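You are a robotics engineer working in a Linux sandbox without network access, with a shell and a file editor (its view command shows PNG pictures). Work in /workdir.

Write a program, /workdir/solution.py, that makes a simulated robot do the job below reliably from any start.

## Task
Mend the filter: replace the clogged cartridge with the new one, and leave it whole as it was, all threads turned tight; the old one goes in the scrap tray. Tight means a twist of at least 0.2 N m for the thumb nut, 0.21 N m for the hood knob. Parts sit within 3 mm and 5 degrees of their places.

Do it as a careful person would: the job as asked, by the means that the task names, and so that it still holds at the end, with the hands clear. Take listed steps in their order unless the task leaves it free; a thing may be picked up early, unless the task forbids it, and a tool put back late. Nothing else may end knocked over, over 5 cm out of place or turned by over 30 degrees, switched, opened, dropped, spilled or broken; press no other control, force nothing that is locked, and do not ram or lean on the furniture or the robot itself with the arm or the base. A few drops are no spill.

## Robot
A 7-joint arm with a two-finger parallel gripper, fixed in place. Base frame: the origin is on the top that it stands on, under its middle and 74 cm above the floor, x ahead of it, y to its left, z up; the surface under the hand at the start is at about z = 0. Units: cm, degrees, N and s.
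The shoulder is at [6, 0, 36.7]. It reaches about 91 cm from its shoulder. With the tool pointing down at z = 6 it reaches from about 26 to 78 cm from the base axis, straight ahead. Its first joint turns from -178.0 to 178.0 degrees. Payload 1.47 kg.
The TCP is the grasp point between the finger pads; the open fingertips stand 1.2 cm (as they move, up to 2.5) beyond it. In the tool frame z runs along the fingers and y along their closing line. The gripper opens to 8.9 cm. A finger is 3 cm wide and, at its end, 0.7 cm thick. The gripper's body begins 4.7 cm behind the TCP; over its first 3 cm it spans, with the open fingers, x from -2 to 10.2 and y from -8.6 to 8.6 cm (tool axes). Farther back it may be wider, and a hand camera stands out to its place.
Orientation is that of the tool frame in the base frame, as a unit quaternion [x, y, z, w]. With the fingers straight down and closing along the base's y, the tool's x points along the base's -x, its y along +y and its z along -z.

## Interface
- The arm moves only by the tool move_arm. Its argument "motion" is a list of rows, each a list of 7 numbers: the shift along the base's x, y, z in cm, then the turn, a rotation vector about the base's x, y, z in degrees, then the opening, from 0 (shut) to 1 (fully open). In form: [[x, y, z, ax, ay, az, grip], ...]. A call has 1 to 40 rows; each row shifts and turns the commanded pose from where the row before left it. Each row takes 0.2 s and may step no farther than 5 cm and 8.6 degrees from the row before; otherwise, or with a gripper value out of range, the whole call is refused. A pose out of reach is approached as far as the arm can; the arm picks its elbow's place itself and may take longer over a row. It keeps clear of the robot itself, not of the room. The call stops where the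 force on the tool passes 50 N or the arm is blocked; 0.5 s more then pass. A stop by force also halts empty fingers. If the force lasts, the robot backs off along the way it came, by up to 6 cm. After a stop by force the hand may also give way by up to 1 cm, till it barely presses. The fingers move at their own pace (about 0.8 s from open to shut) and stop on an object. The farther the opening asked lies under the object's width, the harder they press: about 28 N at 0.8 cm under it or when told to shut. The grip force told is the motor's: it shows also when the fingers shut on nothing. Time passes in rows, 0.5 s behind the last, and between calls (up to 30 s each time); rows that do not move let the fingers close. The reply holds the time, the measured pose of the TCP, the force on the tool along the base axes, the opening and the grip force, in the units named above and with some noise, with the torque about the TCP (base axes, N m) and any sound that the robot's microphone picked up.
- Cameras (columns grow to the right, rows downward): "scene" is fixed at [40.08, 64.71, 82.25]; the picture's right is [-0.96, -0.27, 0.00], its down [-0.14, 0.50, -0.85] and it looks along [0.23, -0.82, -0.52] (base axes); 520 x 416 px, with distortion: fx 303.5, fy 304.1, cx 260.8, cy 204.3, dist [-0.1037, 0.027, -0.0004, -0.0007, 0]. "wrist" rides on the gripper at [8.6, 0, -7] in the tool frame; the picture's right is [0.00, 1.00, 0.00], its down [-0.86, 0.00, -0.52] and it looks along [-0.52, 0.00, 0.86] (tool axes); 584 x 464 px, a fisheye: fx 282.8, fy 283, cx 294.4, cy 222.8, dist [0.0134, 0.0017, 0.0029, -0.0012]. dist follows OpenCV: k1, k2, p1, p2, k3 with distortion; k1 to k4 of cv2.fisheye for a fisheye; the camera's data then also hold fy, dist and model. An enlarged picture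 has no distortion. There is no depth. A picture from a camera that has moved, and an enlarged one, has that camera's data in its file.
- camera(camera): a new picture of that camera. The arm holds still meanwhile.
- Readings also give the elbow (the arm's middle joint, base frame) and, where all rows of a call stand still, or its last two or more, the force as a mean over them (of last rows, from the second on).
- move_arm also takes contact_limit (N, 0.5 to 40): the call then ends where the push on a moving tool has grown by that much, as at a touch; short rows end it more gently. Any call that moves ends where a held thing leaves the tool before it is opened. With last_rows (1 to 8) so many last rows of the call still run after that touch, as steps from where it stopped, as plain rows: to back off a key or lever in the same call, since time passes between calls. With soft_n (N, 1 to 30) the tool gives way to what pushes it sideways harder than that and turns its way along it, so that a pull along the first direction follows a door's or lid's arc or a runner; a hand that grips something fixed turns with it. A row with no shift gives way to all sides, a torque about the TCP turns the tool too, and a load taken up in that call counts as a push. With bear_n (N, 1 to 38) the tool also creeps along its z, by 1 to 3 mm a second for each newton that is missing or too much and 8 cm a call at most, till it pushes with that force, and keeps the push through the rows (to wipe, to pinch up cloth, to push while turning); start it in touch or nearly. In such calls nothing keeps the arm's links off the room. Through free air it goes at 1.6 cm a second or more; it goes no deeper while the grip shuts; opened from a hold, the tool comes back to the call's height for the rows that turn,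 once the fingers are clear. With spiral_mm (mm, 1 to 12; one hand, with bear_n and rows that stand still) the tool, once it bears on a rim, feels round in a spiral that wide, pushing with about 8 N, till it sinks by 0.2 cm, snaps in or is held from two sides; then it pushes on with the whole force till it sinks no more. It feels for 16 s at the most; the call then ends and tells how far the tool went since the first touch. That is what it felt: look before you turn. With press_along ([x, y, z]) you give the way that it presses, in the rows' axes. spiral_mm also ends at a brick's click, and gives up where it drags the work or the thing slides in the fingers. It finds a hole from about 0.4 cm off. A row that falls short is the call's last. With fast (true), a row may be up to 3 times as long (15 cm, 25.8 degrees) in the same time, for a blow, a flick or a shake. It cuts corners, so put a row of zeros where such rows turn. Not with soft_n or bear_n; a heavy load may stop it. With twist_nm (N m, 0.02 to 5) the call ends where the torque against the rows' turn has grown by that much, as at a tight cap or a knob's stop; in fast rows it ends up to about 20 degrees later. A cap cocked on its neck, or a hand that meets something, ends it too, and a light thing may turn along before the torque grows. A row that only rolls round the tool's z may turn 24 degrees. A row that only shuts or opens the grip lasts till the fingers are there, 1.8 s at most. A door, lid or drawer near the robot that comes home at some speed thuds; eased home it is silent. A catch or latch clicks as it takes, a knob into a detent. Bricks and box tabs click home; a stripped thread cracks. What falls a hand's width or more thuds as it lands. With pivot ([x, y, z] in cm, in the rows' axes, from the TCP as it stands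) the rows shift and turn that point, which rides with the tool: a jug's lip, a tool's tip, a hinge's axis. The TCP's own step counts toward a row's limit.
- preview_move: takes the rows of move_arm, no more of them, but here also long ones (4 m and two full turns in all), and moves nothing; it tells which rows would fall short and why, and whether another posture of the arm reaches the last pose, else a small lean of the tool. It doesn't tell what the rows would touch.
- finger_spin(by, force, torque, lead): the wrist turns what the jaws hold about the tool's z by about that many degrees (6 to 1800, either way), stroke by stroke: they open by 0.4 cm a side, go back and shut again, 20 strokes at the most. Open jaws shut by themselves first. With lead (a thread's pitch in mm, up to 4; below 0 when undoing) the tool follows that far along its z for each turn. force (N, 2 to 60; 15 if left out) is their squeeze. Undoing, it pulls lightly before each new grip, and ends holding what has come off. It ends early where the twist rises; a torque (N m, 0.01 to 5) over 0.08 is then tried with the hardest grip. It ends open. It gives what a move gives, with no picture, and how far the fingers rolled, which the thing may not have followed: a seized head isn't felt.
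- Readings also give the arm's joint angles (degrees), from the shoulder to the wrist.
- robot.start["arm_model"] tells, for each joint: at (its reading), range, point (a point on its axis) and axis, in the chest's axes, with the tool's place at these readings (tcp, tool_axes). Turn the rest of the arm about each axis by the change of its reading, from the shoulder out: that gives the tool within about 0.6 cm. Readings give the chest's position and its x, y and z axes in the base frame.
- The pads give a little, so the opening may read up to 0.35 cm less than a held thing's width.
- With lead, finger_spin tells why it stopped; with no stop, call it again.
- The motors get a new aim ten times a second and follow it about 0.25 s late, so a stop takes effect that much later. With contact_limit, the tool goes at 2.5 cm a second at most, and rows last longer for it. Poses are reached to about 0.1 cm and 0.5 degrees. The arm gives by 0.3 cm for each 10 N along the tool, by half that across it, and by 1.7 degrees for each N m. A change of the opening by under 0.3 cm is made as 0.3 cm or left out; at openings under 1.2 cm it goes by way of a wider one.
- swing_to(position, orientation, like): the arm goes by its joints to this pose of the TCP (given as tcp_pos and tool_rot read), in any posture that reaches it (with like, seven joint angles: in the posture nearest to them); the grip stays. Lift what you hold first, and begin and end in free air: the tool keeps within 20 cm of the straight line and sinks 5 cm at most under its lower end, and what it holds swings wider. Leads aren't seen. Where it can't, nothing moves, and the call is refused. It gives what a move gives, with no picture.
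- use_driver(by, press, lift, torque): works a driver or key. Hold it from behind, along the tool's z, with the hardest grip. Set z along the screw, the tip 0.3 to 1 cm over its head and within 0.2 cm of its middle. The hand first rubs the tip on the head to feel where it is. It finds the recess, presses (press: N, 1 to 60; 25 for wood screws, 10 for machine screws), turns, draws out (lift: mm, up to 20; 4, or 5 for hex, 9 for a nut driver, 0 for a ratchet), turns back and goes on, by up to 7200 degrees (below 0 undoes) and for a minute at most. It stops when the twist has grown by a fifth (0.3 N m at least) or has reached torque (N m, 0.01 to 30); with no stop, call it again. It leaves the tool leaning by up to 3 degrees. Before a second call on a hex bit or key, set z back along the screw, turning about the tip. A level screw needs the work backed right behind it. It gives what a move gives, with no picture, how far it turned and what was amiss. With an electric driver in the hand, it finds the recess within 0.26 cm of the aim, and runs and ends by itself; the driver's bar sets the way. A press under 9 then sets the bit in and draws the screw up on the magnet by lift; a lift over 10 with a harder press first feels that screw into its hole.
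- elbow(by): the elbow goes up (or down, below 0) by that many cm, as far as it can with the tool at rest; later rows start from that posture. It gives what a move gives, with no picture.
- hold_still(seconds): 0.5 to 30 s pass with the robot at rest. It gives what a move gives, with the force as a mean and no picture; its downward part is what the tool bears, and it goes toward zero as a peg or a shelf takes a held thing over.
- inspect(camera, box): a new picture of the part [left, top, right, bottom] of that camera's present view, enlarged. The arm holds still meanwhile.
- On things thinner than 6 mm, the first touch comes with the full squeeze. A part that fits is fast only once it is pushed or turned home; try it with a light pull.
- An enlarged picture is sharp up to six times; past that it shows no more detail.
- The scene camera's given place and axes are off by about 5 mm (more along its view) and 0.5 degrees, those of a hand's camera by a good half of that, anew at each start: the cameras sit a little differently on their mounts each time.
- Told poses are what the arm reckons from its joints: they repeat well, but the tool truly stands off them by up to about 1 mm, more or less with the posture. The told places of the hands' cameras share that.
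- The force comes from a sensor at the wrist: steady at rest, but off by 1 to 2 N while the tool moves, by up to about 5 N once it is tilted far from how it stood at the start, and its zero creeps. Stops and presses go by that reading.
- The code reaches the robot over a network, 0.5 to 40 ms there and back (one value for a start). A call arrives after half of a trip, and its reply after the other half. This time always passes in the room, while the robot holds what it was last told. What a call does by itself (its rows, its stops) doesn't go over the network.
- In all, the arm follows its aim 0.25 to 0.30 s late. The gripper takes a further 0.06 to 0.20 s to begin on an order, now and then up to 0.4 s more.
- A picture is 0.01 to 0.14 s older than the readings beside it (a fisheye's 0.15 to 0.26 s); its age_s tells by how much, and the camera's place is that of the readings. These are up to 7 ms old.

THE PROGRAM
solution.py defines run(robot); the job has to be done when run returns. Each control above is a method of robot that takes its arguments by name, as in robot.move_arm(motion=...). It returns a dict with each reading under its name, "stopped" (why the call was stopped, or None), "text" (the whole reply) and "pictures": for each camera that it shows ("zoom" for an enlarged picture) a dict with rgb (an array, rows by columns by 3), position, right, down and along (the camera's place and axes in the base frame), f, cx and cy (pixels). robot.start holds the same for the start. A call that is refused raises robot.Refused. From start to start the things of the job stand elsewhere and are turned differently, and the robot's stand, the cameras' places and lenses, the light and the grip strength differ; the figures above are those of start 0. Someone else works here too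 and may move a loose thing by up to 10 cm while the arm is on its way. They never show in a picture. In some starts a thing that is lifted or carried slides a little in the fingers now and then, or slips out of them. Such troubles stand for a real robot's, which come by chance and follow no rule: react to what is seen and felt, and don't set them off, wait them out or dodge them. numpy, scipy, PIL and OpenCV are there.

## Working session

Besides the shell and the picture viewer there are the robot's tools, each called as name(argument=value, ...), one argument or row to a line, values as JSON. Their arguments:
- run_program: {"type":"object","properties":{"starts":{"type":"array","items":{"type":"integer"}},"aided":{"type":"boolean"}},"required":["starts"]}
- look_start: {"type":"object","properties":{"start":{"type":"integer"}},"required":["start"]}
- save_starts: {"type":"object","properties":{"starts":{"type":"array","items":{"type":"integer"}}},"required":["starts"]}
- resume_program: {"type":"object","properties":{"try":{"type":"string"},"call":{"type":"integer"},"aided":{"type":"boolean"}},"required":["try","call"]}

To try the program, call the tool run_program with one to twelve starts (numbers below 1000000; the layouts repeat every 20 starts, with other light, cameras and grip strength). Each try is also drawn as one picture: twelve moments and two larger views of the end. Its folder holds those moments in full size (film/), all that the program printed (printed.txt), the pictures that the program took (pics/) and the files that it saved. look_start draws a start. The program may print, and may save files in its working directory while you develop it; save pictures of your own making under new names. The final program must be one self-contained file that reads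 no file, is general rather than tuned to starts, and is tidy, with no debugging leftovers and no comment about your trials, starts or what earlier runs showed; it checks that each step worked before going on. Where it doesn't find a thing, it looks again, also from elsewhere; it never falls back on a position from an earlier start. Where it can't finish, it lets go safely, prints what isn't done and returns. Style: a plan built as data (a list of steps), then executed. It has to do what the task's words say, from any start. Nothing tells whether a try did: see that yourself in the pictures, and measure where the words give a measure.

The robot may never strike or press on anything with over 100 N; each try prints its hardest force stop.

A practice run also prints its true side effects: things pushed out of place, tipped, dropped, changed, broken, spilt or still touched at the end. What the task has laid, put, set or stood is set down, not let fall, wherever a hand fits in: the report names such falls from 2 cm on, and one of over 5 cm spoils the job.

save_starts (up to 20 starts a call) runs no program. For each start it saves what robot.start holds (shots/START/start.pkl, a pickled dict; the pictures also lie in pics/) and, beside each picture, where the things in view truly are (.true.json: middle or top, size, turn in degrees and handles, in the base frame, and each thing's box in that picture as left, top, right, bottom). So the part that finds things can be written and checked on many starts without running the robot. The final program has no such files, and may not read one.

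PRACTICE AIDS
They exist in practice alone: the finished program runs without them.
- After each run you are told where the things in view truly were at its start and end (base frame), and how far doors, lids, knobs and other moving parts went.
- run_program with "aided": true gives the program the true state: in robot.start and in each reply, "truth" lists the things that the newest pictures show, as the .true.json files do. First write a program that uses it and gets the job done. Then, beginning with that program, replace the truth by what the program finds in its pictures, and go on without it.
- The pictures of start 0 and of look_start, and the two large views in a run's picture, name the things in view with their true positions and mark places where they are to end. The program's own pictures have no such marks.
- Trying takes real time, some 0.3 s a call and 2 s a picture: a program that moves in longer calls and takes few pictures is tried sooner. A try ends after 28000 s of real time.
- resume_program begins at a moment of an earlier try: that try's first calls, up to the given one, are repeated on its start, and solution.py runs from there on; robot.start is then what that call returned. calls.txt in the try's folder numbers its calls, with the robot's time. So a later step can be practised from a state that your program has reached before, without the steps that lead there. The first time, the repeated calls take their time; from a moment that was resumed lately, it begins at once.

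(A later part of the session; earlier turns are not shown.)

```bash
cd /workdir; cat src/s3.py src/s4.py
```

```text
# ---------------------------------------------------------------- shapes

@dataclass(frozen=True)
class Pose:
    """Where a part is: its middle, and its axis from foot to top."""
    part: Part
    middle: np.ndarray
    axis: np.ndarray

    @classmethod
    def standing(cls, part, foot):
        return cls(part, foot + UP * part.height / 2, UP)

    @property
    def foot(self):
        return self.middle - self.axis * self.part.height / 2

    @property
    def top(self):
        return self.middle + self.axis * self.part.height / 2

    @property
    def waist(self):
        """The middle of the widest drum."""
        _, low, high = max(self.part.drums)
        return self.foot + self.axis * (low + high) / 2

    @property
    def upright(self):
        return lean(self.axis) < 6

    @property
    def flipped(self):
        return Pose(self.part, self.middle, -self.axis)

    @property
    def sag(self):
        """How far the lowest point lies under the middle."""
        return self.extent(-UP)

    def extent(self, direction):
        """How far the part reaches from its middle in a direction."""
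        along, across = self.axis @ direction, np.linalg.norm(np.cross(self.axis, direction))
        ends = [(radius, z) for radius, *both in self.part.drums for z in both] + list(self.part.rings)
        return max(radius * across + (z - self.part.height / 2) * along for radius, z in ends)

    def moved(self, shift, turn=(0, 0, 0), pivot=None):
        rotation = Rotation.from_rotvec(turn)
        pivot = self.middle if pivot is None else pivot
        return Pose(self.part, pivot + shift + rotation.apply(self.middle - pivot), rotation.apply(self.axis))


def outline(pose, view, spacing=0.2):
    """Points of a part's visible edges, with the edges' normals in the picture."""
    part, to_eye = pose.part, view.pos - pose.foot
    rise = to_eye @ pose.axis
    level = to_eye - rise * pose.axis
    away = max(np.linalg.norm(level), 1e-6)
    points, tangents = [], []

    def circle(radius, z, limit):
        angles = np.linspace(-limit, limit, int(2 * limit * radius / min(spacing, radius / 3.5)) + 1, endpoint=False)
        c, s = np.cos(angles), np.sin(angles)
        points.append(np.stack([radius * c, radius * s, z + 0 * c], axis=1))
        tangents.append(np.stack([-s, c, 0 * c], axis=1))

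    for radius, low, high in part.drums:
        limit = np.arccos(min(1.0, radius / away))
        circle(radius, low, np.pi if rise < low else limit)
        circle(radius, high, np.pi if rise > high else limit)
        z = np.arange(low + spacing, high - spacing / 2, 1.5 * spacing)
        for angle in (-limit, limit) if limit > 0.3 else ():
            points.append(np.stack([radius * np.cos(angle) + 0 * z, radius * np.sin(angle) + 0 * z, z], axis=1))
            tangents.append(np.tile(UP, (len(z), 1)))
    for radius, z in part.rings:
        circle(radius, z, np.pi)
    points, tangents = np.concatenate(points), np.concatenate(tangents)
    sight = points[:, None] + unit([away, 0, rise] - points)[:, None] * np.arange(0.05, 4, 0.1)[:, None]
    off, z = np.hypot(sight[..., 0], sight[..., 1]), sight[..., 2]
    covered = sum((off < radius - 0.03) & (z > low + 0.01) & (z < high - 0.01) for radius, low, high in part.drums)
    frame = np.array([level / away, np.cross(pose.axis, level / away), pose.axis])
    points, tangents = pose.foot + points @ frame, tangents @ frame
    seen = ~covered.any(axis=1) & view.shows(points)
    along = unit(view.project(points + 0.02 * tangents) - view.project(points))
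    return points[seen], along[seen, ::-1] * [1, -1]


class Edges:
    """The colour gradients of a picture, at a blur given in pixels."""

    def __init__(self, view, blur=1.5):
        self.view = view
        tone = cv2.GaussianBlur(np.log(view.rgb.astype(np.float32) + 20), (0, 0), blur)
        gx, gy = (cv2.Sobel(tone, cv2.CV_32F, *d, ksize=1) * blur / 2 for d in ((1, 0), (0, 1)))
        self.tensor = np.dstack([(gx * gx).mean(axis=2), (gx * gy).mean(axis=2), (gy * gy).mean(axis=2)])

    def across(self, pixels, normal):
        """How much stronger the gradient is along a normal than at right angles to it."""
        xx, xy, yy = np.moveaxis(sample(self.tensor, pixels), -1, 0)
        nx, ny = normal[..., 0], normal[..., 1]
        along = np.maximum(xx * nx * nx + 2 * xy * nx * ny + yy * ny * ny, 0)
        return np.sqrt(along) - 1.5 * np.sqrt(np.maximum(xx + yy - along, 0))

    def slide(self, pose, shifts):
        """How well the outline matches at the best of the given shifts of a pose, and the pose there."""
        points, normals = outline(pose, self.view, 0.3)
        if len(points) < 15:
            return -1.0, pose
        pixels = self.view.project(shifts[:, None] + points)
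        score = (np.tanh(self.across(pixels, normals) / 0.03) * self.view.inside(pixels)).mean(axis=1)
        return float(score.max()), pose.moved(shifts[score.argmax()])

    def nearest(self, pose, width):
        """The outline's points and normals, the edge pixel found near each, and how sure that is."""
        points, normals = outline(pose, self.view)
        if len(points) < 15:
            return np.zeros((0, 3)), np.zeros((0, 2)), np.zeros((0, 2)), np.zeros(0)
        pixels = self.view.project(points)
        steps = np.linspace(-1, 1, 31) * max(width * self.view.scale(pose.middle), 3.0)
        strength = self.across(pixels[:, None] + steps[:, None] * normals[:, None], normals[:, None])
        peak = np.zeros(strength.shape, bool)
        peak[:, 1:-1] = (strength[:, 1:-1] >= strength[:, :-2]) & (strength[:, 1:-1] >= strength[:, 2:])
        rated = np.sqrt(np.maximum(strength, 0)) * peak * np.exp(-(steps / steps[-1]) ** 2)
        pick = rated.argmax(axis=1)
        sure = np.clip(strength[np.arange(len(pick)), pick] / 0.02, 0, 1) * (rated.max(axis=1) > 0)
        return points, normals, pixels + steps[pick, None] * normals, sure


def snap(pose, edges, shifts, turns=()):
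    """Moves a pose along and about the given directions till its outline lies on the pictures' edges.

    Returns the pose, the share of the outline that found an edge, and the number of its points."""
    freedom = np.array([[*d, 0, 0, 0] for d in shifts] + [[0, 0, 0, *d] for d in turns], float)
    for width in (0.22, 0.14, 0.08, 0.05):
        found = [(each.view, *each.nearest(pose, width)) for each in edges]
        sure = np.concatenate([match[-1] for match in found])
        if len(sure) < 20:
            return pose, 0.0, 0

        def misses(amounts):
            shift, turn = np.split(amounts @ freedom, 2)
            turn = Rotation.from_rotvec(turn).as_matrix().T
            return np.concatenate([
                ((view.project(pose.middle + shift + (points - pose.middle) @ turn) - goal) * normals).sum(axis=1)
                / view.scale(pose.middle) for view, points, normals, goal, _ in found])

        best = least_squares(lambda amounts: np.r_[misses(amounts) * sure, 0.03 * amounts], np.zeros(len(freedom)),
                             loss="cauchy", f_scale=width / 3, max_nfev=12).x
        share = float(np.mean((np.abs(misses(best)) < 0.045) * np.minimum(2 * sure, 1)))
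        pose = pose.moved(*np.split(best @ freedom, 2))
    return pose, share, len(sure)


def fit_shifted(pose, view, directions, reach, turns=()):
    """Finds a part that may be shifted in one or two directions from a pose. Returns as snap does."""
    ticks = np.arange(-reach, reach + 0.01, 0.1)
    shifts = np.stack(np.meshgrid(*[ticks] * len(directions)), axis=-1).reshape(-1, len(directions)) @ directions
    pose = Edges(view, max(1.5, 0.06 * view.scale(pose.middle))).slide(pose, shifts)[1]
    return snap(pose, [Edges(view)], directions, turns)


def recognise(part, guess, views, ground):
    """The likeliest pose of a part that lies any way up near a guessed middle, and how well it matches."""
    coarse = [Edges(view, (0.05 + 0.02 * part.size) * view.scale(guess)) for view in views]
    fine = [Edges(view) for view in views]

    def best_of(poses, reach, step, count):
        shifts, rated = level_grid(np.zeros(3), reach, step).reshape(-1, 3), []
        for pose in poses:
            scores, seen = zip(*[edges.slide(pose, shifts @ edges.view.axes) for edges in coarse])
            middle, miss = crossing([view.pos for view in views], [each.middle for each in seen])
            rated.append((sum(scores) - 0.3 * miss, Pose(part, middle, pose.axis)))
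        return [pose for _, pose in sorted(rated, key=lambda pair: -pair[0])[:count]]

    def match(pose, pictures):
        return np.mean([edges.slide(pose, np.zeros((1, 3)))[0] for edges in pictures])

    def rating(pose):
        afloat = pose.middle[2] - pose.sag - ground
        unlikely = 1.5 * max(-0.2 - afloat, 0) + np.clip(afloat - 0.1, 0, 0.15) + 0.03 * (abs(pose.axis[2]) < 0.999)
        return match(pose, fine) + 0.7 * match(pose, coarse) - unlikely

    fits = []
    for tilt, sides, count in ((0, 1, 1), (30, 18, 2), (60, 24, 2), (90, 48, 3), (120, 24, 2), (150, 18, 2), (180, 1, 1)):
        axes = np.cos(np.radians(tilt)) * UP + np.sin(np.radians(tilt)) * towards(np.arange(sides) * 360 / sides)
        for pose in best_of([Pose(part, guess, axis) for axis in axes], 1.3 + 0.45 * part.size,
                            0.08 + 0.03 * part.size, count):
            turns = level_grid(np.zeros(3), 0.18 * (tilt % 90 > 0), 0.09).reshape(-1, 3)[:, :2] @ square_to(pose.axis)
            fits += best_of([pose.moved(0, turn) for turn in turns], 0.5, 0.1, 1)
    fits += [pose.moved(0, np.pi * square_to(pose.axis)[0], pose.waist) for pose in (fits[0], fits[-1])]
    fits = [snap(pose, fine, np.eye(3))[0] for pose in fits]
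    pose = max(fits + [snap(pose, fine, np.eye(3), square_to(pose.axis))[0] for pose in fits], key=rating)
    return pose, match(pose, fine)


def vents(view, top, normal=UP, reach=2.0):
    """The ring of twelve vents on the hood's top, near a guessed middle.

    Returns the ring's middle in that plane, the vents' pixels and angles, and the ring's turn; or None."""
    scale = view.scale(top)
    blue = cv2.GaussianBlur(view.rgb[..., 2].astype(np.float32), (0, 0), max(1.0, 0.03 * scale))
    size = 2 * int(0.33 * scale) + 1
    ground = cv2.morphologyEx(blue, cv2.MORPH_CLOSE, np.ones((size, size), np.uint8))
    dark = 1 - blue / np.maximum(ground, 1)
    labels, _ = ndimage.label(dark > 0.22)
    facing = abs(np.dot(unit(top - view.pos), normal))
    pixels = []
    for i, box in enumerate(ndimage.find_objects(labels), 1):
        blob = labels[box] == i
        area = blob.sum() / scale ** 2 / facing
        if 0.04 < area < 0.25 and max(blob.shape) < 0.62 * scale and blob.mean() > 0.55:
            row, col = ndimage.center_of_mass((np.minimum(dark[box], 0.4) - 0.2) * blob)
            pixels.append([box[1].start + col, box[0].start + row])
    if len(pixels) < 5:
        return None
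    pixels = np.array(pixels)
    plane = square_to(normal)
    middles = level_grid(np.zeros(3), reach, 0.07).reshape(-1, 3)[:, :2]
    offsets = (view.on_plane(pixels, top, normal) - top) @ plane.T - middles[:, None]
    angles = np.arctan2(offsets[..., 1], offsets[..., 0])
    votes = np.exp(-((np.linalg.norm(offsets, axis=-1) - VENT_RING) / 0.2) ** 2)
    pattern = (votes * np.exp(12j * angles)).sum(axis=1)
    best = np.argmax(np.abs(pattern))
    turn, angles = np.degrees(np.angle(pattern[best])) / 12, np.degrees(angles[best])
    misfit = wrap(angles - turn, 30)
    keep = (votes[best] > 0.2) & (np.abs(misfit) < 7)
    if keep.sum() < 5:
        return None
    return top + middles[best] @ plane, pixels[keep], (angles - misfit)[keep], turn


def fit_vents(pose, view, shifts, turns=(), reach=1.0):
    """Moves the hood's top along and about the given directions till its vents match; or None.

    Returns the pose and the turn of the vents' ring."""
    ring = vents(view, pose.top, pose.axis, reach)
    if ring is None or len(ring[1]) < 6:
        return None
    _, pixels, angles, turn = ring
    freedom = np.array([[*d, 0, 0, 0] for d in shifts] + [[0, 0, 0, *d] for d in turns], float)

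    def misses(amounts):
        new = pose.moved(*np.split(amounts[1:] @ freedom, 2), pose.top)
        dots = VENT_RING * towards(angles + amounts[0])[:, :2] @ square_to(new.axis)
        return (view.project(new.top + dots) - pixels).ravel() / view.scale(pose.top)

    best = least_squares(misses, np.zeros(1 + len(freedom)), loss="soft_l1", f_scale=0.02)
    if np.median(np.abs(best.fun)) > 0.04:
        return None
    return pose.moved(*np.split(best.x[1:] @ freedom, 2), pose.top), turn + best.x[0]


def calibrate(sightings, guess):
    """The hand camera's mount, the filter's axis and the vents' turn, from views of the vents; or None."""
    first = sightings[0][1][3]

    def misses(x):
        out = []
        for view, (_, pixels, angles, _) in sightings:
            view.set_mount(x[:6])
            dots = at_height(x[6:8], HOOD_TOP) + VENT_RING * towards(first + x[8] + np.round((angles - first) / 30) * 30)
            out.append((view.project(dots) - pixels).ravel() / view.scale(guess))
        return np.concatenate(out + [x[:3] * 0.02, x[3:6]])

    best = least_squares(misses, np.r_[np.zeros(6), guess[:2], 0], x_scale=[0.1] * 3 + [0.005] * 3 + [0.1, 0.1, 1],
                         loss="soft_l1", f_scale=0.01)
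    if np.median(np.abs(best.fun)) > 0.03 or np.linalg.norm(best.x[:3]) > 1.5:
        return None
    return best.x[:6], at_height(best.x[6:8], 0), first + best.x[8]


def label_band(views, foot):
    """How white the seated hood's side is at each whole degree round it, and how well that was seen."""
    around = towards(np.arange(360.0))
    band = foot + HOOD.radius * around[:, None] + np.linspace(2.6, 4.6, 9)[:, None] * UP
    white, weight = 0, 0
    for view in views:
        seen = np.clip(around @ unit((view.pos - foot) * [1, 1, 0]) - 0.4, 0, 1) * view.shows(band).all(axis=1)
        warmth = view.read(tones(view), band)[..., 1]
        blue = np.median(view.read(tones(view), foot + HOOD.height * UP + 1.9 * around)[:, 1])
        white, weight = white + seen * (warmth > blue + 0.45).mean(axis=1), weight + seen
    return white / np.maximum(weight, 1e-6), weight


def label_turn(before, after, turn):
    """Of the twelve turns that the vents allow, the one by which the label has gone round."""
    def mismatch(candidate):
        white, weight = (np.roll(values, -int(round(candidate))) for values in after)
        both = np.minimum(weight, before[1])
        return (both * (white - before[0]) ** 2).sum() / max(both.sum(), 1e-6) + 1e-5 * abs(candidate)
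    return min((wrap(turn + 30 * k) for k in range(12)), key=mismatch)


def has_colour(view, pose, bench):
    """Whether a part's own colour shows where it is thought to be."""
    part = pose.part
    ring = towards(np.arange(0, 360, 20.0))[:, :2] @ square_to(pose.axis)
    points = np.concatenate([pose.foot + pose.axis * z + share * radius * ring for radius, low, high in part.drums
                             for z in np.linspace(low, high, 7)[1:-1] for share in (0.5, 0.8)])
    points = points[view.shows(points)]
    if len(points) < 8:
        return False
    light, warmth, green = np.median(view.read(tones(view), points), axis=0) - bench - part.tone
    coloured = abs(part.tone[1]) > 0.5
    return abs(warmth) < (0.5 if coloured else 0.25) and abs(green) < 0.2 and (coloured or light * part.tone[0] > -0.36)


# ---------------------------------------------------------------- free room

def hand_points(opening):
    """Points on the fingers, the gripper and the camera, in the tool's axes."""
    half, tip = opening / 2, finger_reach(opening)
    points = [[x, side * (half + out), z] for side in (-1, 1) for x in (-1.5, 0, 1.5)
              for out, z in ((-0.4, tip), (0.8, tip), (1.3, tip - 1.5), (2.6, tip - 2.8), (4.2, tip - 5))]
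    points += [[x, y, -4.7] for x in (-2, 0, 2.5) for y in np.linspace(-1, 1, 7) * (half + 4.2)]
    points += [[x, y, -4.7] for x in (5, 8, 11) for y in (-2.5, 0, 2.5)]
    return np.concatenate([points, 5.6 * towards(np.arange(0, 360, 30.0)) - 8.3 * UP])


def hand_sag(pitch, opening):
    """How far the hand's lowest point lies under the TCP."""
    return -tool_turn(0, pitch).apply(hand_points(opening))[:, 2].min()


def arm_line(tcp, tool):
    """Points along the middle of the wrist and the forearm, with the elbow up."""
    down = tool.apply(UP)
    flange = tcp - 24.7 * down
    to_elbow = at_height(0.45 * flange, 52) - flange
    wrist = flange + 7.6 * unit(to_elbow - (to_elbow @ down) * down)
    return np.concatenate([flange + np.outer([12, 6, 0], down), wrist + np.outer([0, 7, 14], unit(to_elbow))])


class Room:
    """The space round the filter, carved free wherever a picture shows bare bench behind it."""
    REACH = 45
    HANGING = 13  # above this height only what stands on something counts

    def __init__(self, middle):
        self.middle = at_height(middle, 0)
        self.voxels = level_grid(self.middle, self.REACH, 1)[:, :, None] + np.arange(30)[:, None] * UP
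        self.unseen = np.ones(self.voxels.shape[:3], bool)
        self.distance = None

    def carve(self, view):
        pixels = view.project(self.voxels)
        bench = sample(bare_bench(view, self.middle).astype(np.float32), pixels) > 0.5
        red = sample(likeness(bench_tones(view, self.middle), TRAY_TONE), pixels) > 0.5
        self.free(view.inside(pixels) & (bench | red & (self.voxels[..., 2] > TRAY_RIM)))

    def free(self, voxels):
        self.unseen &= ~voxels
        self.distance = None

    def gaps(self, points):
        """How far points are from whatever may stand there; below 0 inside it."""
        if self.distance is None:
            solid = self.unseen.copy()
            solid[..., self.HANGING:] = np.logical_and.accumulate(solid[..., self.HANGING - 4:], axis=2)[..., 4:]
            self.distance = ndimage.distance_transform_edt(~solid) - ndimage.distance_transform_edt(solid) + solid
        index = np.moveaxis(points - self.voxels[0, 0, 0], -1, 0)
        return ndimage.map_coordinates(self.distance, index, order=1, mode="nearest")
```

```bash
cd /workdir; cat src/s5.py src/s6.py
```

```text
# ---------------------------------------------------------------- the arm

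class Arm:
    """The robot's controls, in terms of place, heading, pitch and the gap between the fingers."""

    def __init__(self, robot):
        self.robot, self.reading = robot, robot.start
        self.level, self.mount = 0.0, None
        self.gap, self.load = FULL_OPENING, None
        self.heading, self.pitch = bearing(self.tool.apply([1, 0, 0])), 0.0
        self.aim, self.turn = self.tcp, self.tool
        self.first_view = self.look()

    @property
    def tcp(self):
        return np.array(self.reading["tcp_pos"], float) - self.level * UP

    @property
    def tool(self):
        return Rotation.from_quat(self.reading["tool_rot"])

    @property
    def twist(self):
        return self.reading["wrist_torque"][2]

    def set_level(self, rise):
        """Counts heights from a bench that lies so much higher than thought."""
        self.level += rise
        self.aim = self.aim - rise * UP

    def swing(self, to, heading):
        """Goes to a place in free air and takes the posture with the elbow up."""
        azimuth = bearing(to)
        try:
            self.reading = self.robot.swing_to(position=(to + self.level * UP).tolist(),
                                               orientation=tool_turn(heading).as_quat().tolist(),
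                                               like=[azimuth, 0, 0, 120, 0, 60, azimuth - heading])
        except self.robot.Refused:
            self.go(to, heading)
        self.aim, self.turn, self.heading, self.pitch = to, tool_turn(heading), heading, 0.0
        if self.reading["stopped"]:
            self.aim, self.turn = self.tcp, self.tool
            raise Trouble("the arm was stopped on its way")

    def relax(self, limit=50):
        """Brings the elbow back up if the third joint has wandered past a limit."""
        if abs(self.reading["joint angles"][2]) > limit:
            self.rise(SURVEY)
            self.go(pitch=0.0)
            self.swing(self.aim, self.heading)
            self.check_load()

    def rows(self, to, heading, pitch, step):
        shift, roll, nod = to - self.aim, heading - self.heading, pitch - self.pitch
        only_rolls = np.linalg.norm(shift) < abs(roll) / 1000 and pitch == self.pitch == 0
        count = max(1, int(np.ceil(max(np.linalg.norm(shift) / step, np.hypot(roll, nod) / (23 if only_rolls else 8)))))
        turns = [self.turn] + [tool_turn(self.heading + roll * k / count, self.pitch + nod * k / count)
                               for k in range(count + 1)]
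        spins = [(after * before.inv()).as_rotvec(degrees=True) for before, after in zip(turns, turns[1:])]
        straighten = [[0, 0, 0, *spins[0]]] if np.linalg.norm(spins[0]) > 0.05 else []
        return straighten + [[*(shift / count), *spin] for spin in spins[1:]]

    def motion(self, rows):
        return [[float(value) for value in (*row, np.clip(self.gap / FULL_OPENING, 0, 1))] for row in rows]

    def send(self, rows, **limits):
        """Runs rows of shifts and turns. Returns why they fell short, if they did."""
        motion = self.motion(rows)
        for first in range(0, len(motion), 40):
            self.reading = self.robot.move_arm(motion=motion[first:first + 40], **limits)
            if self.reading["stopped"] or "out of reach" in self.reading["text"]:
                return self.reading["stopped"] or "out of reach"
        return None

    def move(self, to=None, heading=None, pitch=None, gap=None, step=3.5, rest=0, **limits):
        """Moves in a straight line. Returns whether a limit ended the move early."""
        to = self.aim if to is None else np.array(to, float)
        heading = self.heading if heading is None else heading
        pitch = self.pitch if pitch is None else pitch
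        self.gap = self.gap if gap is None else gap
        stopped = self.send(self.rows(to, heading, pitch, step) + [[0] * 6] * rest, **limits)
        if not stopped:
            self.aim, self.turn, self.heading, self.pitch = to, tool_turn(heading, pitch), heading, pitch
        elif "row's line" in stopped:
            way = unit(to - self.aim)
            self.aim = self.aim + way * np.dot(self.tcp - self.aim, way)
            self.turn = tool_turn(self.heading, self.pitch)
        else:
            self.take_over((self.heading + heading) / 2)
        self.check_load()
        return bool(stopped)

    def take_over(self, near_heading):
        """Goes on from the measured pose, as the robot does after a stop."""
        self.aim, self.turn = self.tcp, self.tool
        ahead = self.tool.apply([1, 0, 0])
        self.heading = near_heading + wrap(bearing(ahead) - near_heading)
        pitch = 90 - lean(ahead)
        self.pitch = pitch if abs(pitch) > 3 else 0.0

    def check_load(self):
        lost = "left the tool" in (self.reading["stopped"] or "") or self.reading["finger_force"] < 4
        if self.load and lost:
            self.load = None
            raise Slipped

    def go(self, to=None, heading=None, pitch=None, gap=None, step=3.5, rest=0):
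        """Moves through free air, where nothing may stop the arm. After rows of rest it makes up what it missed by."""
        self.move(to, heading, pitch, gap, step, rest)
        if self.reading["stopped"]:
            raise Trouble("the arm was stopped on its way")
        for tolerance in (0.06, 0.1) if rest else ():
            if np.linalg.norm(self.tcp - self.aim) > tolerance:
                goal, self.aim = self.aim, self.tcp
                self.move(goal, rest=rest)

    def reaches(self, to, heading, pitch):
        """Whether the arm could go over a place, tilt the hand there and come down."""
        over = at_height(to, self.aim[2])
        nod = (tool_turn(heading, pitch) * tool_turn(heading, self.pitch).inv()).as_rotvec(degrees=True)
        rows = [[*(over - self.aim), 0, 0, heading - self.heading], [0, 0, 0, *nod], [*(to - over), 0, 0, 0]]
        return "short" not in self.robot.preview_move(motion=self.motion(rows))["text"]

    def rise(self, z):
        if self.aim[2] < z - 0.05:
            self.go(at_height(self.aim, z))

    def bear(self, force, spiral=None):
        """Presses along the fingers; with a spiral, feels round for the way in."""
        self.send([[0] * 6] * 3, bear_n=force, **({"spiral_mm": spiral} if spiral else {}))
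        self.take_over(self.heading)
        self.check_load()

    def grip(self, width, hard=False):
        """Shuts the fingers on something. Returns whether it has that width."""
        self.move(gap=0.0 if hard else width - 0.3)
        return self.reading["finger_force"] > 4 and -0.55 < self.reading["opening"] - width < 0.2

    def clasp(self, width):
        """Shuts the fingers on something that may turn between them. Returns whether it is at most so wide."""
        self.move(gap=0.0)
        found = self.reading["opening"]
        return 1 < found < width + 0.15 and self.grip(found + 0.1)

    def release(self, gap):
        self.load = None
        self.move(gap=min(gap, FULL_OPENING))

    def release_moving(self, gap, shift):
        """Opens the fingers in the middle of a steady move."""
        rows = [[*(shift / 6), 0, 0, 0]] * 3
        holding = self.motion(rows)
        self.load, self.gap = None, gap
        self.reading = self.robot.move_arm(motion=holding + self.motion(rows))
        self.take_over(self.heading)

    def wait(self, seconds):
        self.reading = self.robot.hold_still(seconds=seconds)

    def view(self, picture):
        return View(picture, self.level, (self.tcp, self.tool, self.reading["opening"]), self.mount)

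    def look(self):
        return self.view(self.robot.camera(camera="wrist")["pictures"]["wrist"])

    def look_from_afar(self):
        return View(self.robot.camera(camera="scene")["pictures"]["scene"], self.level)

    def zoom(self, point, radius):
        """An enlarged view of the hand camera round a point."""
        first = self.first_view
        same = first.tcp + (first.tool * self.tool.inv()).apply(point - self.tcp)
        size = np.array(first.rgb.shape[1::-1])
        half = np.clip(radius * first.scale(same), 49, size[1] / 2 - 1)
        middle = np.clip(first.project(same), half, size - half)
        box = [int(value) for value in (*(middle - half), *(middle + half))]
        return self.view(self.robot.inspect(camera="wrist", box=box)["pictures"]["zoom"])


# ---------------------------------------------------------------- the workplace

@dataclass(frozen=True)
class Grasp:
    """A way to take a part, and what it is good for: to "use" the part, to "turn" it over or just to "move" it."""
    tcp: np.ndarray
    heading: float
    width: float
    purpose: str = "use"
    pitch: float = 0.0
    turn: float = 0.0   # about the closing line

    @property
    def opening(self):
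        return min(self.width + 1.2, FULL_OPENING)

    def likeness(self, other):
        return np.exp(-(np.linalg.norm(self.tcp - other.tcp) / 1.5) ** 2 - ((self.pitch - other.pitch) / 15) ** 2
                      - (wrap(self.heading - other.heading, 180) / 25) ** 2)


def headings(place):
    """The headings that the wrist allows over a place."""
    return bearing(place) + np.arange(-150, 151, 10.0)


def turning_grasps(pose):
    """Grasps round a fallen part's waist, with the hand tilted against the turn and the fingertips just clear."""
    tilt, width, azimuth = lean(pose.axis), 2 * pose.part.radius, bearing(pose.middle)
    turn = tilt if tilt < 140 or pose.part is DISC else tilt - 100
    pitch = -float(np.clip(turn - 70, 0, 33))
    for heading in headings(pose.middle) if tilt > 168 else [azimuth + wrap(bearing(pose.axis) - azimuth)]:
        ahead, _, down = tool_turn(heading, pitch).as_matrix().T
        tcp = pose.waist - 1.2 * down + (0.5 if tilt < 110 else 0) * ahead
        lowest = pose.middle[2] - pose.sag + 0.15 + hand_sag(pitch, width)
        if abs(heading - azimuth) <= 150:
            yield Grasp(tcp + down * max(lowest - tcp[2], 0) / down[2], heading, width, "turn", pitch, turn)


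def moving_grasps(pose):
    """Grasps from straight above that only take a part out of a corner, each with a penalty for its awkwardness."""
    for heading in headings(pose.middle):
        side = towards(heading + 90)
        left, right, endwise = pose.extent(side), pose.extent(-side), abs(side @ pose.axis)
        if left + right > FULL_OPENING - 1.2:
            continue
        for depth in (1.3, 0.3) + ((-0.6,) if endwise > 0.9 else ()):
            z = max(pose.waist[2] - depth, pose.middle[2] - pose.sag + 0.15) + finger_reach(left + right)
            for offset in (-1, 0, 1):
                tcp = at_height(pose.middle + side * (left - right) / 2 + offset * towards(heading), z)
                penalty = 10 + 30 * endwise * np.sqrt(1 - endwise ** 2) + 6 * abs(offset) + 4 * (1.3 - depth)
                yield penalty, Grasp(tcp, heading, left + right, "move")


def grasps(pose):
    """The ways to take a loose part, each with a penalty."""
    part = pose.part
    if pose.upright:
        best = [Grasp(pose.foot + part.hold * UP, heading, part.width) for heading in headings(pose.middle)]
    else:
        ends = [pose, pose.flipped] if part in (OLD, NEW) and lean(pose.axis) > 60 else [pose]
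        best = [grasp for end in ends for grasp in turning_grasps(end)]
    return [(-10 * pose.upright, grasp) for grasp in best] + list(moving_grasps(pose))


class Bench:
    """What is known of the things on the bench, and where the hand has room among them."""

    def __init__(self, axis):
        self.axis, self.room = axis, Room(axis)
        self.stack = [OLD, DISC, NUT, HOOD, KNOB]
        self.loose = {}
        self.tray = None
        self.tone = None

    def note(self, view):
        self.room.carve(view)
        points = bench_points(view, self.axis)
        if view.tool is not None and len(points) > 200:
            self.tone = np.median(view.read(tones(view), points), axis=0)

    def unmap_known(self):
        """Takes the filter, the tray and the loose parts out of the map of unknown things."""
        voxels = self.room.voxels
        self.room.free((self.gaps(voxels, None) < 1.2) | (self.tray_margin(voxels) > 0) & (voxels[..., 2] < 6))

    def on_rod(self, pose):
        return apart(pose.middle, self.axis) < 0.7 and lean(pose.axis) < 15 and pose.foot[2] < ROD_TOP + 0.2

    def tray_margin(self, points):
        """How far inside the tray's rim points are."""
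        middle, half, angle = self.tray
        local = (points - middle) @ towards(np.array([angle, angle + 90.0])).T
        return (half - np.abs(local)).min(axis=-1)

    def floor(self, point):
        return TRAY_FLOOR if self.tray_margin(point) > 0 else 0.0

    def gaps(self, points, skip):
        """How far points are from the filter, the tray's rim and the loose parts other than one."""
        solids = [(self.axis, 5.2, 0.8), (self.axis, 3.4, 3.8), (self.axis, 0.4, ROD_TOP)]
        solids += [(self.axis, part.radius, part.seat + part.height) for part in self.stack if part is not skip]
        for part, pose in self.loose.items():
            if part is not skip:
                spread = part.radius if lean(pose.axis) < 20 else np.hypot(part.radius, part.height / 2)
                solids.append((pose.middle, spread, pose.middle[2] + pose.sag))
        z = points[..., 2]
        offsets = [(apart(points, middle) - radius, z - top) for middle, radius, top in solids]
        offsets.append((np.abs(self.tray_margin(points)) - 0.4, z - TRAY_RIM))
        return np.min([np.hypot(np.maximum(out, 0), np.maximum(over, 0)) + np.minimum(np.maximum(out, over), 0)
                       for out, over in offsets], axis=0)

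    def crowding(self, tcp, heading, opening, skip, pitch=0.0):
        """0 where the hand has ample room and the wrist is at ease; over 10 where it may well touch something."""
        tool = tool_turn(heading, pitch)
        points = tcp + tool.apply(hand_points(opening))
        known = np.maximum(1.5 - self.gaps(points, skip), 0) ** 3
        unknown = np.maximum(2.0 - self.room.gaps(points), 0) ** 3
        line = arm_line(tcp, tool)
        forearm = np.maximum(7.5 - self.gaps(line, skip), 0) ** 2 + 0.3 * np.maximum(8 - self.room.gaps(line), 0) ** 2
        roll = abs(heading - bearing(tcp))
        return 4 * known.sum() + 0.3 * unknown.sum() + forearm.sum() + (roll / 110) ** 4

    def screening(self, middle, heading, part):
        """How much stands between a part and the camera of a hand above it."""
        sight = middle + np.arange(2, 14)[:, None] * unit(8.6 * towards(heading) + 15 * UP)
        return (np.maximum(part.radius - self.gaps(sight, part), 0) ** 2).sum()

    def best_heading(self, tcp, opening, part, liked, avoided=()):
        """The heading with most room for the hand and a free view of the part in it."""
        middle = tcp - (part.hold - part.height / 2) * UP
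        allowed = [h for h in headings(tcp) if all(abs(wrap(h - a)) > 75 for a in avoided)]
        return min(allowed, key=lambda h: self.crowding(tcp, h, opening, part) + 3 * self.screening(middle, h, part)
                   + abs(h - liked) / 300)

    def ranked_grasps(self, pose, liked, failed):
        """The ways to take a loose part that have room: the best first, and those like one that has failed last."""
        ways = [(penalty + self.crowding(grasp.tcp, grasp.heading, grasp.opening, pose.part, grasp.pitch)
                 + 40 * sum(map(grasp.likeness, failed)) + abs(grasp.heading - liked) / 300, grasp)
                for penalty, grasp in grasps(pose)]
        return [grasp for cost, grasp in sorted(ways, key=lambda way: way[0]) if cost < 300]

    def supports(self, pose):
        """Whether a part can be at rest in a pose: on the ground, or on or against the filter."""
        lowest = pose.middle[2] - pose.sag
        return lowest > -0.35 and (lowest < 0.8 or apart(pose.middle, self.axis) < 6 + pose.part.radius)

    def free_spots(self, part, view, near, far):
        """Places round the filter where a view shows bare bench for a part, each with a rating of its room."""
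        spots = (self.axis + np.arange(near, far, 1.5)[:, None, None] * towards(np.arange(0, 360, 10.0))).reshape(-1, 3)
        spots = spots[np.abs(apart(spots, BASE) - 51) < 20]
        patch = level_grid(np.zeros(3), part.radius + 2.5, 0.5).reshape(-1, 3)
        patch = spots[:, None] + patch[apart(patch, np.zeros(3)) <= part.radius + 2.5]
        bare = view.read(bare_bench(view, self.axis).astype(np.float32), patch) * view.shows(patch)
        spots = spots[bare.mean(axis=1) > 0.985]
        cost = 0.15 * apart(spots, self.axis) + 0.1 * np.maximum(9 - self.room.gaps(spots + 8 * UP), 0) ** 2
        cost += 0.3 * np.maximum(self.tray_margin(spots) + 4 + part.radius, 0) ** 2
        for other, pose in self.loose.items():
            if other is not part:
                wanted = 11.0 if HOOD in (part, other) else 8.0
                cost += 0.5 * np.maximum(wanted - apart(spots, pose.middle), 0) ** 2
                way = self.axis + np.linspace(0, 1, 12)[:, None, None] * (spots - self.axis)
                cost += 0.3 * np.maximum(part.radius + other.radius + 1 - apart(way, pose.middle).min(axis=0), 0) ** 2
        return [(cost[i], spots[i]) for i in np.argsort(cost)]

    def parking(self, part, view, liked):
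        """A place and a heading to set a part down with, or None."""
        options, opening = [], part.width + 1.6
        for cost, spot in self.free_spots(part, view, 10.5, 24)[:12]:
            tcp = spot + part.hold * UP
            heading = self.best_heading(tcp, opening, part, liked)
            options.append((cost + self.crowding(tcp, heading, opening, part), spot, heading))
        return min(options, key=lambda option: option[0])[1:] if options else None

    def tilted_places(self, part, view, height, pitch, opening):
        """Places of the TCP and headings for setting a part down with the hand tilted, the roomiest first.

        Far from the base, a steeply tilted hand keeps the last joint off its end."""
        spots = [(cost + max(60 - apart(spot, BASE), 0) * (pitch > 40), at_height(spot, height))
                 for cost, spot in self.free_spots(part, view, 12, 28)]
        options = [(cost + 2 * self.crowding(tcp, bearing(tcp) + roll, opening, part, pitch), tcp, bearing(tcp) + roll)
                   for cost, tcp in sorted(spots, key=lambda spot: spot[0])[:120] for roll in (-100, -80, -60, 60, 80, 100)]
        return [option[1:] for option in sorted(options, key=lambda option: option[0]) if option[0] < 25]

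    def headroom(self, points):
        """How far places are from the wall and other tall things."""
        return self.room.gaps(points * [1, 1, 0] + 25 * UP)

    def plausible(self, part, points):
        """From 0 to 1, whether a part's middle can be at these points."""
        z, from_axis = points[..., 2], apart(points, self.axis)
        resting = (z < part.size + 1.5) + 0.7 * (from_axis < 4 + part.radius)
        in_the_open = self.room.gaps(points * [1, 1, 0] + 9 * UP) > 0.5
        rating = np.minimum(resting, 1) * np.where(in_the_open | (from_axis < 8), 1, 0.25) * (1 - 0.01 * z)
        for other, pose in self.loose.items():
            if other is not part:
                rating *= np.where(apart(points, pose.middle) < other.radius + 0.5, 0.3, 1)
        in_reach = np.abs(apart(points, BASE) - np.mean(REACH)) < np.ptp(REACH) / 2 + 3
        return rating * in_reach * (self.headroom(points) > 2)
```

```bash
cd /workdir; sed -n 1,330p src/s7.py
```

```text
# ---------------------------------------------------------------- the job

class Job:
    """The steps of the repair."""

    def __init__(self, robot):
        self.arm = Arm(robot)
        self.bench = None
        self.vent_turn = self.label = self.taken_from = None

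    @property
    def axis(self):
        return self.bench.axis

    @property
    def azimuth(self):
        return bearing(self.axis)

    # ------------------------------------------------ getting to know the place

    def find_filter(self):
        arm = self.arm
        views = [arm.look_from_afar(), arm.first_view]
        for azimuth in (0, -40, 40, -80, 80, None):
            for guess in hood_guesses(views):
                top = self.hood_below(guess)
                if top is not None and self.measure_filter(top):
                    self.bench.note(View(views[0].picture, arm.level))
                    return
            if azimuth is not None:
                arm.rise(SURVEY + 2)
                arm.swing(50 * towards(azimuth) + 40 * UP, azimuth)
                arm.go(rest=2)
                views = [arm.look_from_afar(), arm.look()]
        raise Trouble("the filter was not found")

    def hood_below(self, guess):
        """The middle of the hood's top, seen from high over a guessed place; or None."""
        arm = self.arm
        arm.rise(SURVEY + 2)
        arm.swing(at_height(guess, SURVEY + 2), bearing(guess))
        arm.go(gap=FULL_OPENING, rest=2)
        ring = vents(arm.zoom(guess, 7.5), guess, reach=4.5)
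        return ring[0] if ring and len(ring[1]) >= 7 else None

    def measure_filter(self, top):
        """Feels the knob's height, then measures the hand camera's mount and the filter's axis on the vents."""
        arm, azimuth = self.arm, bearing(top)
        touch = KNOB.seat + KNOB.height + finger_reach(0)
        arm.go(at_height(top, touch + 3), gap=0.0)
        if not arm.move(at_height(top, touch - 2), step=0.2, contact_limit=3):
            return False
        arm.set_level(arm.tcp[2] - touch + 0.03)
        arm.rise(HOOD_TOP + HOVER)
        sightings = []
        for roll, over in ((0, HOVER), (100, HOVER), (50, 4.5), (20, 14), (-50, 4.5), (-100, HOVER)):
            arm.go(heading=azimuth + roll, gap=FULL_OPENING)
            arm.go(top + over * UP, rest=2)
            view = arm.zoom(top, 4)
            ring = vents(view, top)
            if ring:
                sightings.append((view, ring))
        result = calibrate(sightings, top) if len(sightings) >= 4 else None
        if result:
            arm.mount, axis, self.vent_turn = result
            self.bench = Bench(axis)
        return bool(result)

    def circle(self, middle):
        """Takes the camera round a place, high up, and pauses on three sides of it."""
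        arm, azimuth = self.arm, bearing(middle)
        middle = towards(azimuth) * np.clip(apart(middle, BASE), 34, 66)
        arm.rise(SURVEY)
        arm.relax()
        for roll in sorted((-110, 0, 110), reverse=bool(arm.heading > azimuth)):
            arm.go(at_height(middle + 5 * towards(azimuth + roll), SURVEY), azimuth + roll, 0.0, FULL_OPENING, rest=2)
            yield

    def overview(self):
        view = self.arm.look()
        self.bench.note(view)
        return view

    def label_view(self):
        return self.arm.zoom(at_height(self.axis, 9), 6)

    def survey(self):
        """Maps the bench, finds the tray and the new cartridge, and notes how the hood's label faces."""
        wide, close = zip(*[(self.overview(), self.label_view()) for _ in self.circle(self.axis)])
        self.label = label_band(close, at_height(self.axis, HOOD.seat))
        self.find_tray(wide)
        self.search(NEW, self.axis, wide)
        self.bench.unmap_known()

    def surroundings(self, middle):
        """The middles of the areas to look over for something that was last near a place."""
        yield middle
        if apart(self.axis, middle) > 8:
            yield self.axis
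        for place in self.axis + 20 * towards(self.azimuth + np.array([90, -90, 0, 180])):
            if self.bench.headroom(place[None])[0] > 8:
                yield place

    def find_tray(self, views):
        tray = tray_outline(views, self.axis)
        for middle in self.surroundings(self.axis):
            tray = tray or tray_outline([self.overview() for _ in self.circle(middle)], middle)
        if not tray:
            raise Trouble("the scrap tray was not found")
        self.bench.tray = tray

    # ------------------------------------------------ finding parts

    def travel(self, to, heading, gap=None):
        """Goes over everything to a place and down to it. Returns whether the way down was free."""
        arm = self.arm
        if apart(arm.aim, to) > 1.5 or abs(arm.heading - heading) > 5 or arm.pitch:
            way = zip(np.linspace(arm.aim, to, 8), np.linspace(arm.heading, heading, 8))
            narrow = any(self.bench.crowding(at_height(p, TRAVEL), h, FULL_OPENING, None) > 15 for p, h in way)
            z = max(SURVEY if narrow else TRAVEL, to[2])
            arm.rise(z)
            arm.relax()
            arm.go(at_height(to, max(z, min(arm.aim[2], z + 4))), heading, 0.0, gap)
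        if to[2] < min(arm.aim[2] - 1, TRAVEL - 2) and arm.move(to, heading, gap=gap, step=0.5, contact_limit=6):
            arm.rise(TRAVEL)
            return False
        arm.go(to, heading, gap=gap, rest=2)
        return True

    def over_filter(self, z, heading=None, gap=None):
        if heading is None:
            heading = self.azimuth + np.clip(self.arm.heading - self.azimuth, -90, 90)
        if not self.travel(at_height(self.axis, z), heading, gap):
            raise Trouble("something is in the way over the filter")

    def hover(self, place, heading, opening):
        """Brings the hand to a place, or as near above it as there is room."""
        place = at_height(towards(bearing(place)) * np.clip(apart(place, BASE), *REACH), place[2])
        while place[2] < SURVEY and self.bench.crowding(place, heading, opening, None) > 8:
            place[2] += 2
        self.travel(place, heading, opening)
        self.arm.go(rest=1)

    def close_view(self, part, middle, avoided=()):
        """An enlarged view of a place from just above it, with the hand turned as it would grip there."""
        opening = min(part.width + 2, FULL_OPENING)
        tcp = middle + (part.hold - part.height / 2) * UP
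        heading = self.bench.best_heading(tcp, opening, part, self.arm.heading, avoided)
        self.hover(middle + (part.height / 2 + HOVER) * UP, heading, opening)
        return self.arm.zoom(middle, 1.3 * part.size + 2.2)

    def seen_standing(self, part, guess):
        """The part's pose, if one view shows it standing upright near a place."""
        pose = Pose.standing(part, at_height(guess, self.bench.floor(guess)))
        view = self.close_view(part, pose.middle)
        if part is HOOD:
            found = fit_vents(pose, view, LEVEL, reach=2.0)
            return found and found[0]
        pose, share, _ = fit_shifted(pose, view, LEVEL, 1.5)
        if part.drums[1:] and fit_shifted(pose.flipped, view, LEVEL, 1.0)[1] > share:
            return None
        return pose if share > 0.7 and has_colour(view, pose, self.bench.tone) else None

    def seen_anyhow(self, part, guess):
        """The part's pose, if views from two sides show it near a guessed middle, whichever way up."""
        arm, bench, sure = self.arm, self.bench, 0.45 if part is HOOD else 0.58
        for attempt in range(3):
            first = self.close_view(part, guess, [arm.heading] if attempt else [])
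            views = [first, self.close_view(part, guess, [arm.heading])]
            pose, match = recognise(part, guess, views, bench.floor(guess))
            if match < sure - 0.22 or not any(has_colour(view, pose, bench.tone) for view in views):
                return None
            if match > sure - 0.03 * attempt and bench.supports(pose) and np.linalg.norm(pose.middle - guess) < 2:
                return self.right_way_round(pose)
            if bench.supports(pose) and np.linalg.norm(pose.middle - guess) < 3 + part.size:
                guess = pose.middle
        return None

    def right_way_round(self, pose):
        """Tells the ends of a plain drum apart: the hood's top has the vents, and a cartridge's ends are alike."""
        if pose.part.drums[1:]:
            return pose
        pose = pose.flipped if pose.axis[2] < 0 else pose
        if pose.part is not HOOD:
            return pose
        for end in (pose, pose.flipped):
            if lean(end.axis) > 120:
                return end
            place = at_height(end.top + 6 * end.axis, end.middle[2] + end.sag + HOVER)
            roll = np.clip(wrap(bearing(end.axis) - bearing(place)), -150, 150)
            self.hover(place, self.arm.heading if end.upright else bearing(place) + roll, FULL_OPENING)
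            found = fit_vents(end, self.arm.zoom(end.top, 4.5), np.eye(3))
            if found:
                return found[0] if end.upright else end
        return pose

    def seen_on_rod(self, part):
        """The part's pose if it is on the rod, at whatever height."""
        self.over_filter(max(part.seat + part.height + HOVER, ROD_TOP + 4), gap=FULL_OPENING)
        middle = (part.seat + ROD_TOP) / 2 if part.height < 3 else part.seat + 0.8
        pose = Pose.standing(part, at_height(self.axis, middle))
        view = self.arm.zoom(pose.top, part.radius + 2.4)
        pose, share, _ = fit_shifted(pose, view, UP[None], middle - part.seat + 0.3)
        if part is HOOD:
            found = fit_vents(pose, view, UP[None], LEVEL)
            return found and found[0]
        pose, share, _ = snap(pose, [Edges(view)], np.eye(3))
        return pose if share > 0.62 and has_colour(view, pose, self.bench.tone) and self.bench.on_rod(pose) else None

    def search(self, part, near, views=None):
        """Looks for a loose part, first round a place and then farther off, and notes where it is."""
        self.bench.loose.pop(part, None)
        for middle in self.surroundings(near):
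            views = views or [self.overview() for _ in self.circle(middle)]
            for guess in colour_spots(views, part, middle, lambda points: self.bench.plausible(part, points)):
                pose = self.seen_anyhow(part, guess)
                if pose:
                    self.bench.loose[part] = pose
                    return pose
            views = None
        raise Trouble(f"the {part.name} was not found")

    def locate(self, part):
        """Looks at a loose part where it was last seen, and searches if it is gone."""
        last = self.bench.loose[part]
        stood = last.upright and abs(last.foot[2] - self.bench.floor(last.foot)) < 0.3
        self.bench.loose[part] = (stood and self.seen_standing(part, last.middle)
                                  or self.seen_anyhow(part, last.middle) or self.search(part, last.middle))
        return self.bench.loose[part]

    def recover(self, part):
        """Finds a part that has slipped out of the fingers."""
        arm, bench = self.arm, self.bench
        print(f"The {part.name} slipped out of the fingers; looking for it.")
        last = arm.tcp
        arm.wait(2)
        arm.rise(TRAVEL)
        if part in bench.stack:
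            bench.stack.remove(part)
        pose = apart(last, self.axis) < 3 and self.seen_on_rod(part) or self.search(part, last)
        if bench.on_rod(pose):
            bench.loose.pop(part, None)
            bench.stack.append(part)

    # ------------------------------------------------ taking hold

    def reach_for(self, part, grasp, hard=False):
        """Lowers the open fingers round a part and shuts them. Returns whether they hold it."""
        arm = self.arm
        above = at_height(grasp.tcp, TRAVEL if grasp.pitch else arm.aim[2])
        if not self.travel(above, grasp.heading, grasp.opening):
            return False
        if grasp.pitch:
            arm.go(pitch=grasp.pitch, rest=2)
        arm.move(grasp.tcp, step=0.5, contact_limit=5)
        down = arm.tcp[2] < grasp.tcp[2] + 0.35
        if down and (arm.clasp(grasp.width) if grasp.purpose == "move" else arm.grip(grasp.width, hard)):
            arm.load, self.taken_from = part, grasp
            return True
        arm.release(grasp.opening)
        arm.rise(above[2])
        return False

    def grip_on_rod(self, part, heading, hard=False):
        """Takes hold of the top part of the filter. Returns the height of its foot."""
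        for _ in range(3):
            self.over_filter(max(part.seat + part.height + HOVER, ROD_TOP + 4), heading, FULL_OPENING)
            pose = self.seen_on_rod(part)
            if pose:
                foot = part.seat if pose.foot[2] < part.seat + 0.25 else pose.foot[2]
                if self.reach_for(part, Grasp(at_height(self.axis, foot + part.hold), heading, part.width), hard):
                    return foot
            heading -= 25 * np.sign(heading - self.azimuth + 1e-6)
        raise Trouble(f"the {part.name} could not be gripped on the filter")

    def wind_back(self, part, heading, hard=False):
        """Lets go of a part on its thread, turns the hand back and grips again."""
        arm = self.arm
        arm.release(part.width + 1.0)
        arm.go(heading=heading)
        arm.load = part if arm.grip(part.width, hard) else None
        if not arm.load:
            raise Slipped

    def unscrew(self, part):
        """Undoes a part by half turns, until a light pull lifts it."""
        arm = self.arm
        foot = self.grip_on_rod(part, self.azimuth - 90, hard=True)
        for stroke in range(26):
            foot = min(foot + part.pitch / 2, ROD_TOP)
            tcp = at_height(self.axis, foot + part.hold)
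            arm.move(tcp, self.azimuth + 90)
            if foot > part.seat + 0.42:
                arm.grip(part.width)
                if not arm.move(tcp + 0.7 * UP, step=0.12, contact_limit=5):
                    return
                arm.move(tcp)
            self.wind_back(part, self.azimuth - 90, hard=stroke % 14 == 0)
        raise Trouble(f"the {part.name} does not come off")

    def fetch(self, part, heading):
        """Ends with the part upright in the fingers and lifted clear, wherever it was."""
        arm, bench = self.arm, self.bench
        if part in bench.stack:
            if part.pitch:
                self.unscrew(part)
            else:
                self.grip_on_rod(part, heading)
            if arm.move(at_height(self.axis, CARRY + part.hold), step=0.5, contact_limit=15):
                raise Trouble(f"the {part.name} is stuck on the rod")
            bench.stack.remove(part)
            return
        failed = []
        for _ in range(12):
            pose = self.locate(part)
            grasp = next((grasp for grasp in bench.ranked_grasps(pose, arm.heading, failed)
                          if not grasp.pitch or arm.reaches(grasp.tcp, grasp.heading, grasp.pitch)), None)
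            if grasp is None:
                break
            if not self.reach_for(part, grasp):
                failed.append(grasp)
                continue
            del bench.loose[part]
            arm.rise(CARRY + part.hold)
            if grasp.purpose == "use":
                return
            self.turn_over(pose, grasp)
        raise Trouble(f"the {part.name} could not be picked up upright")

    def turn_over(self, pose, grasp):
```

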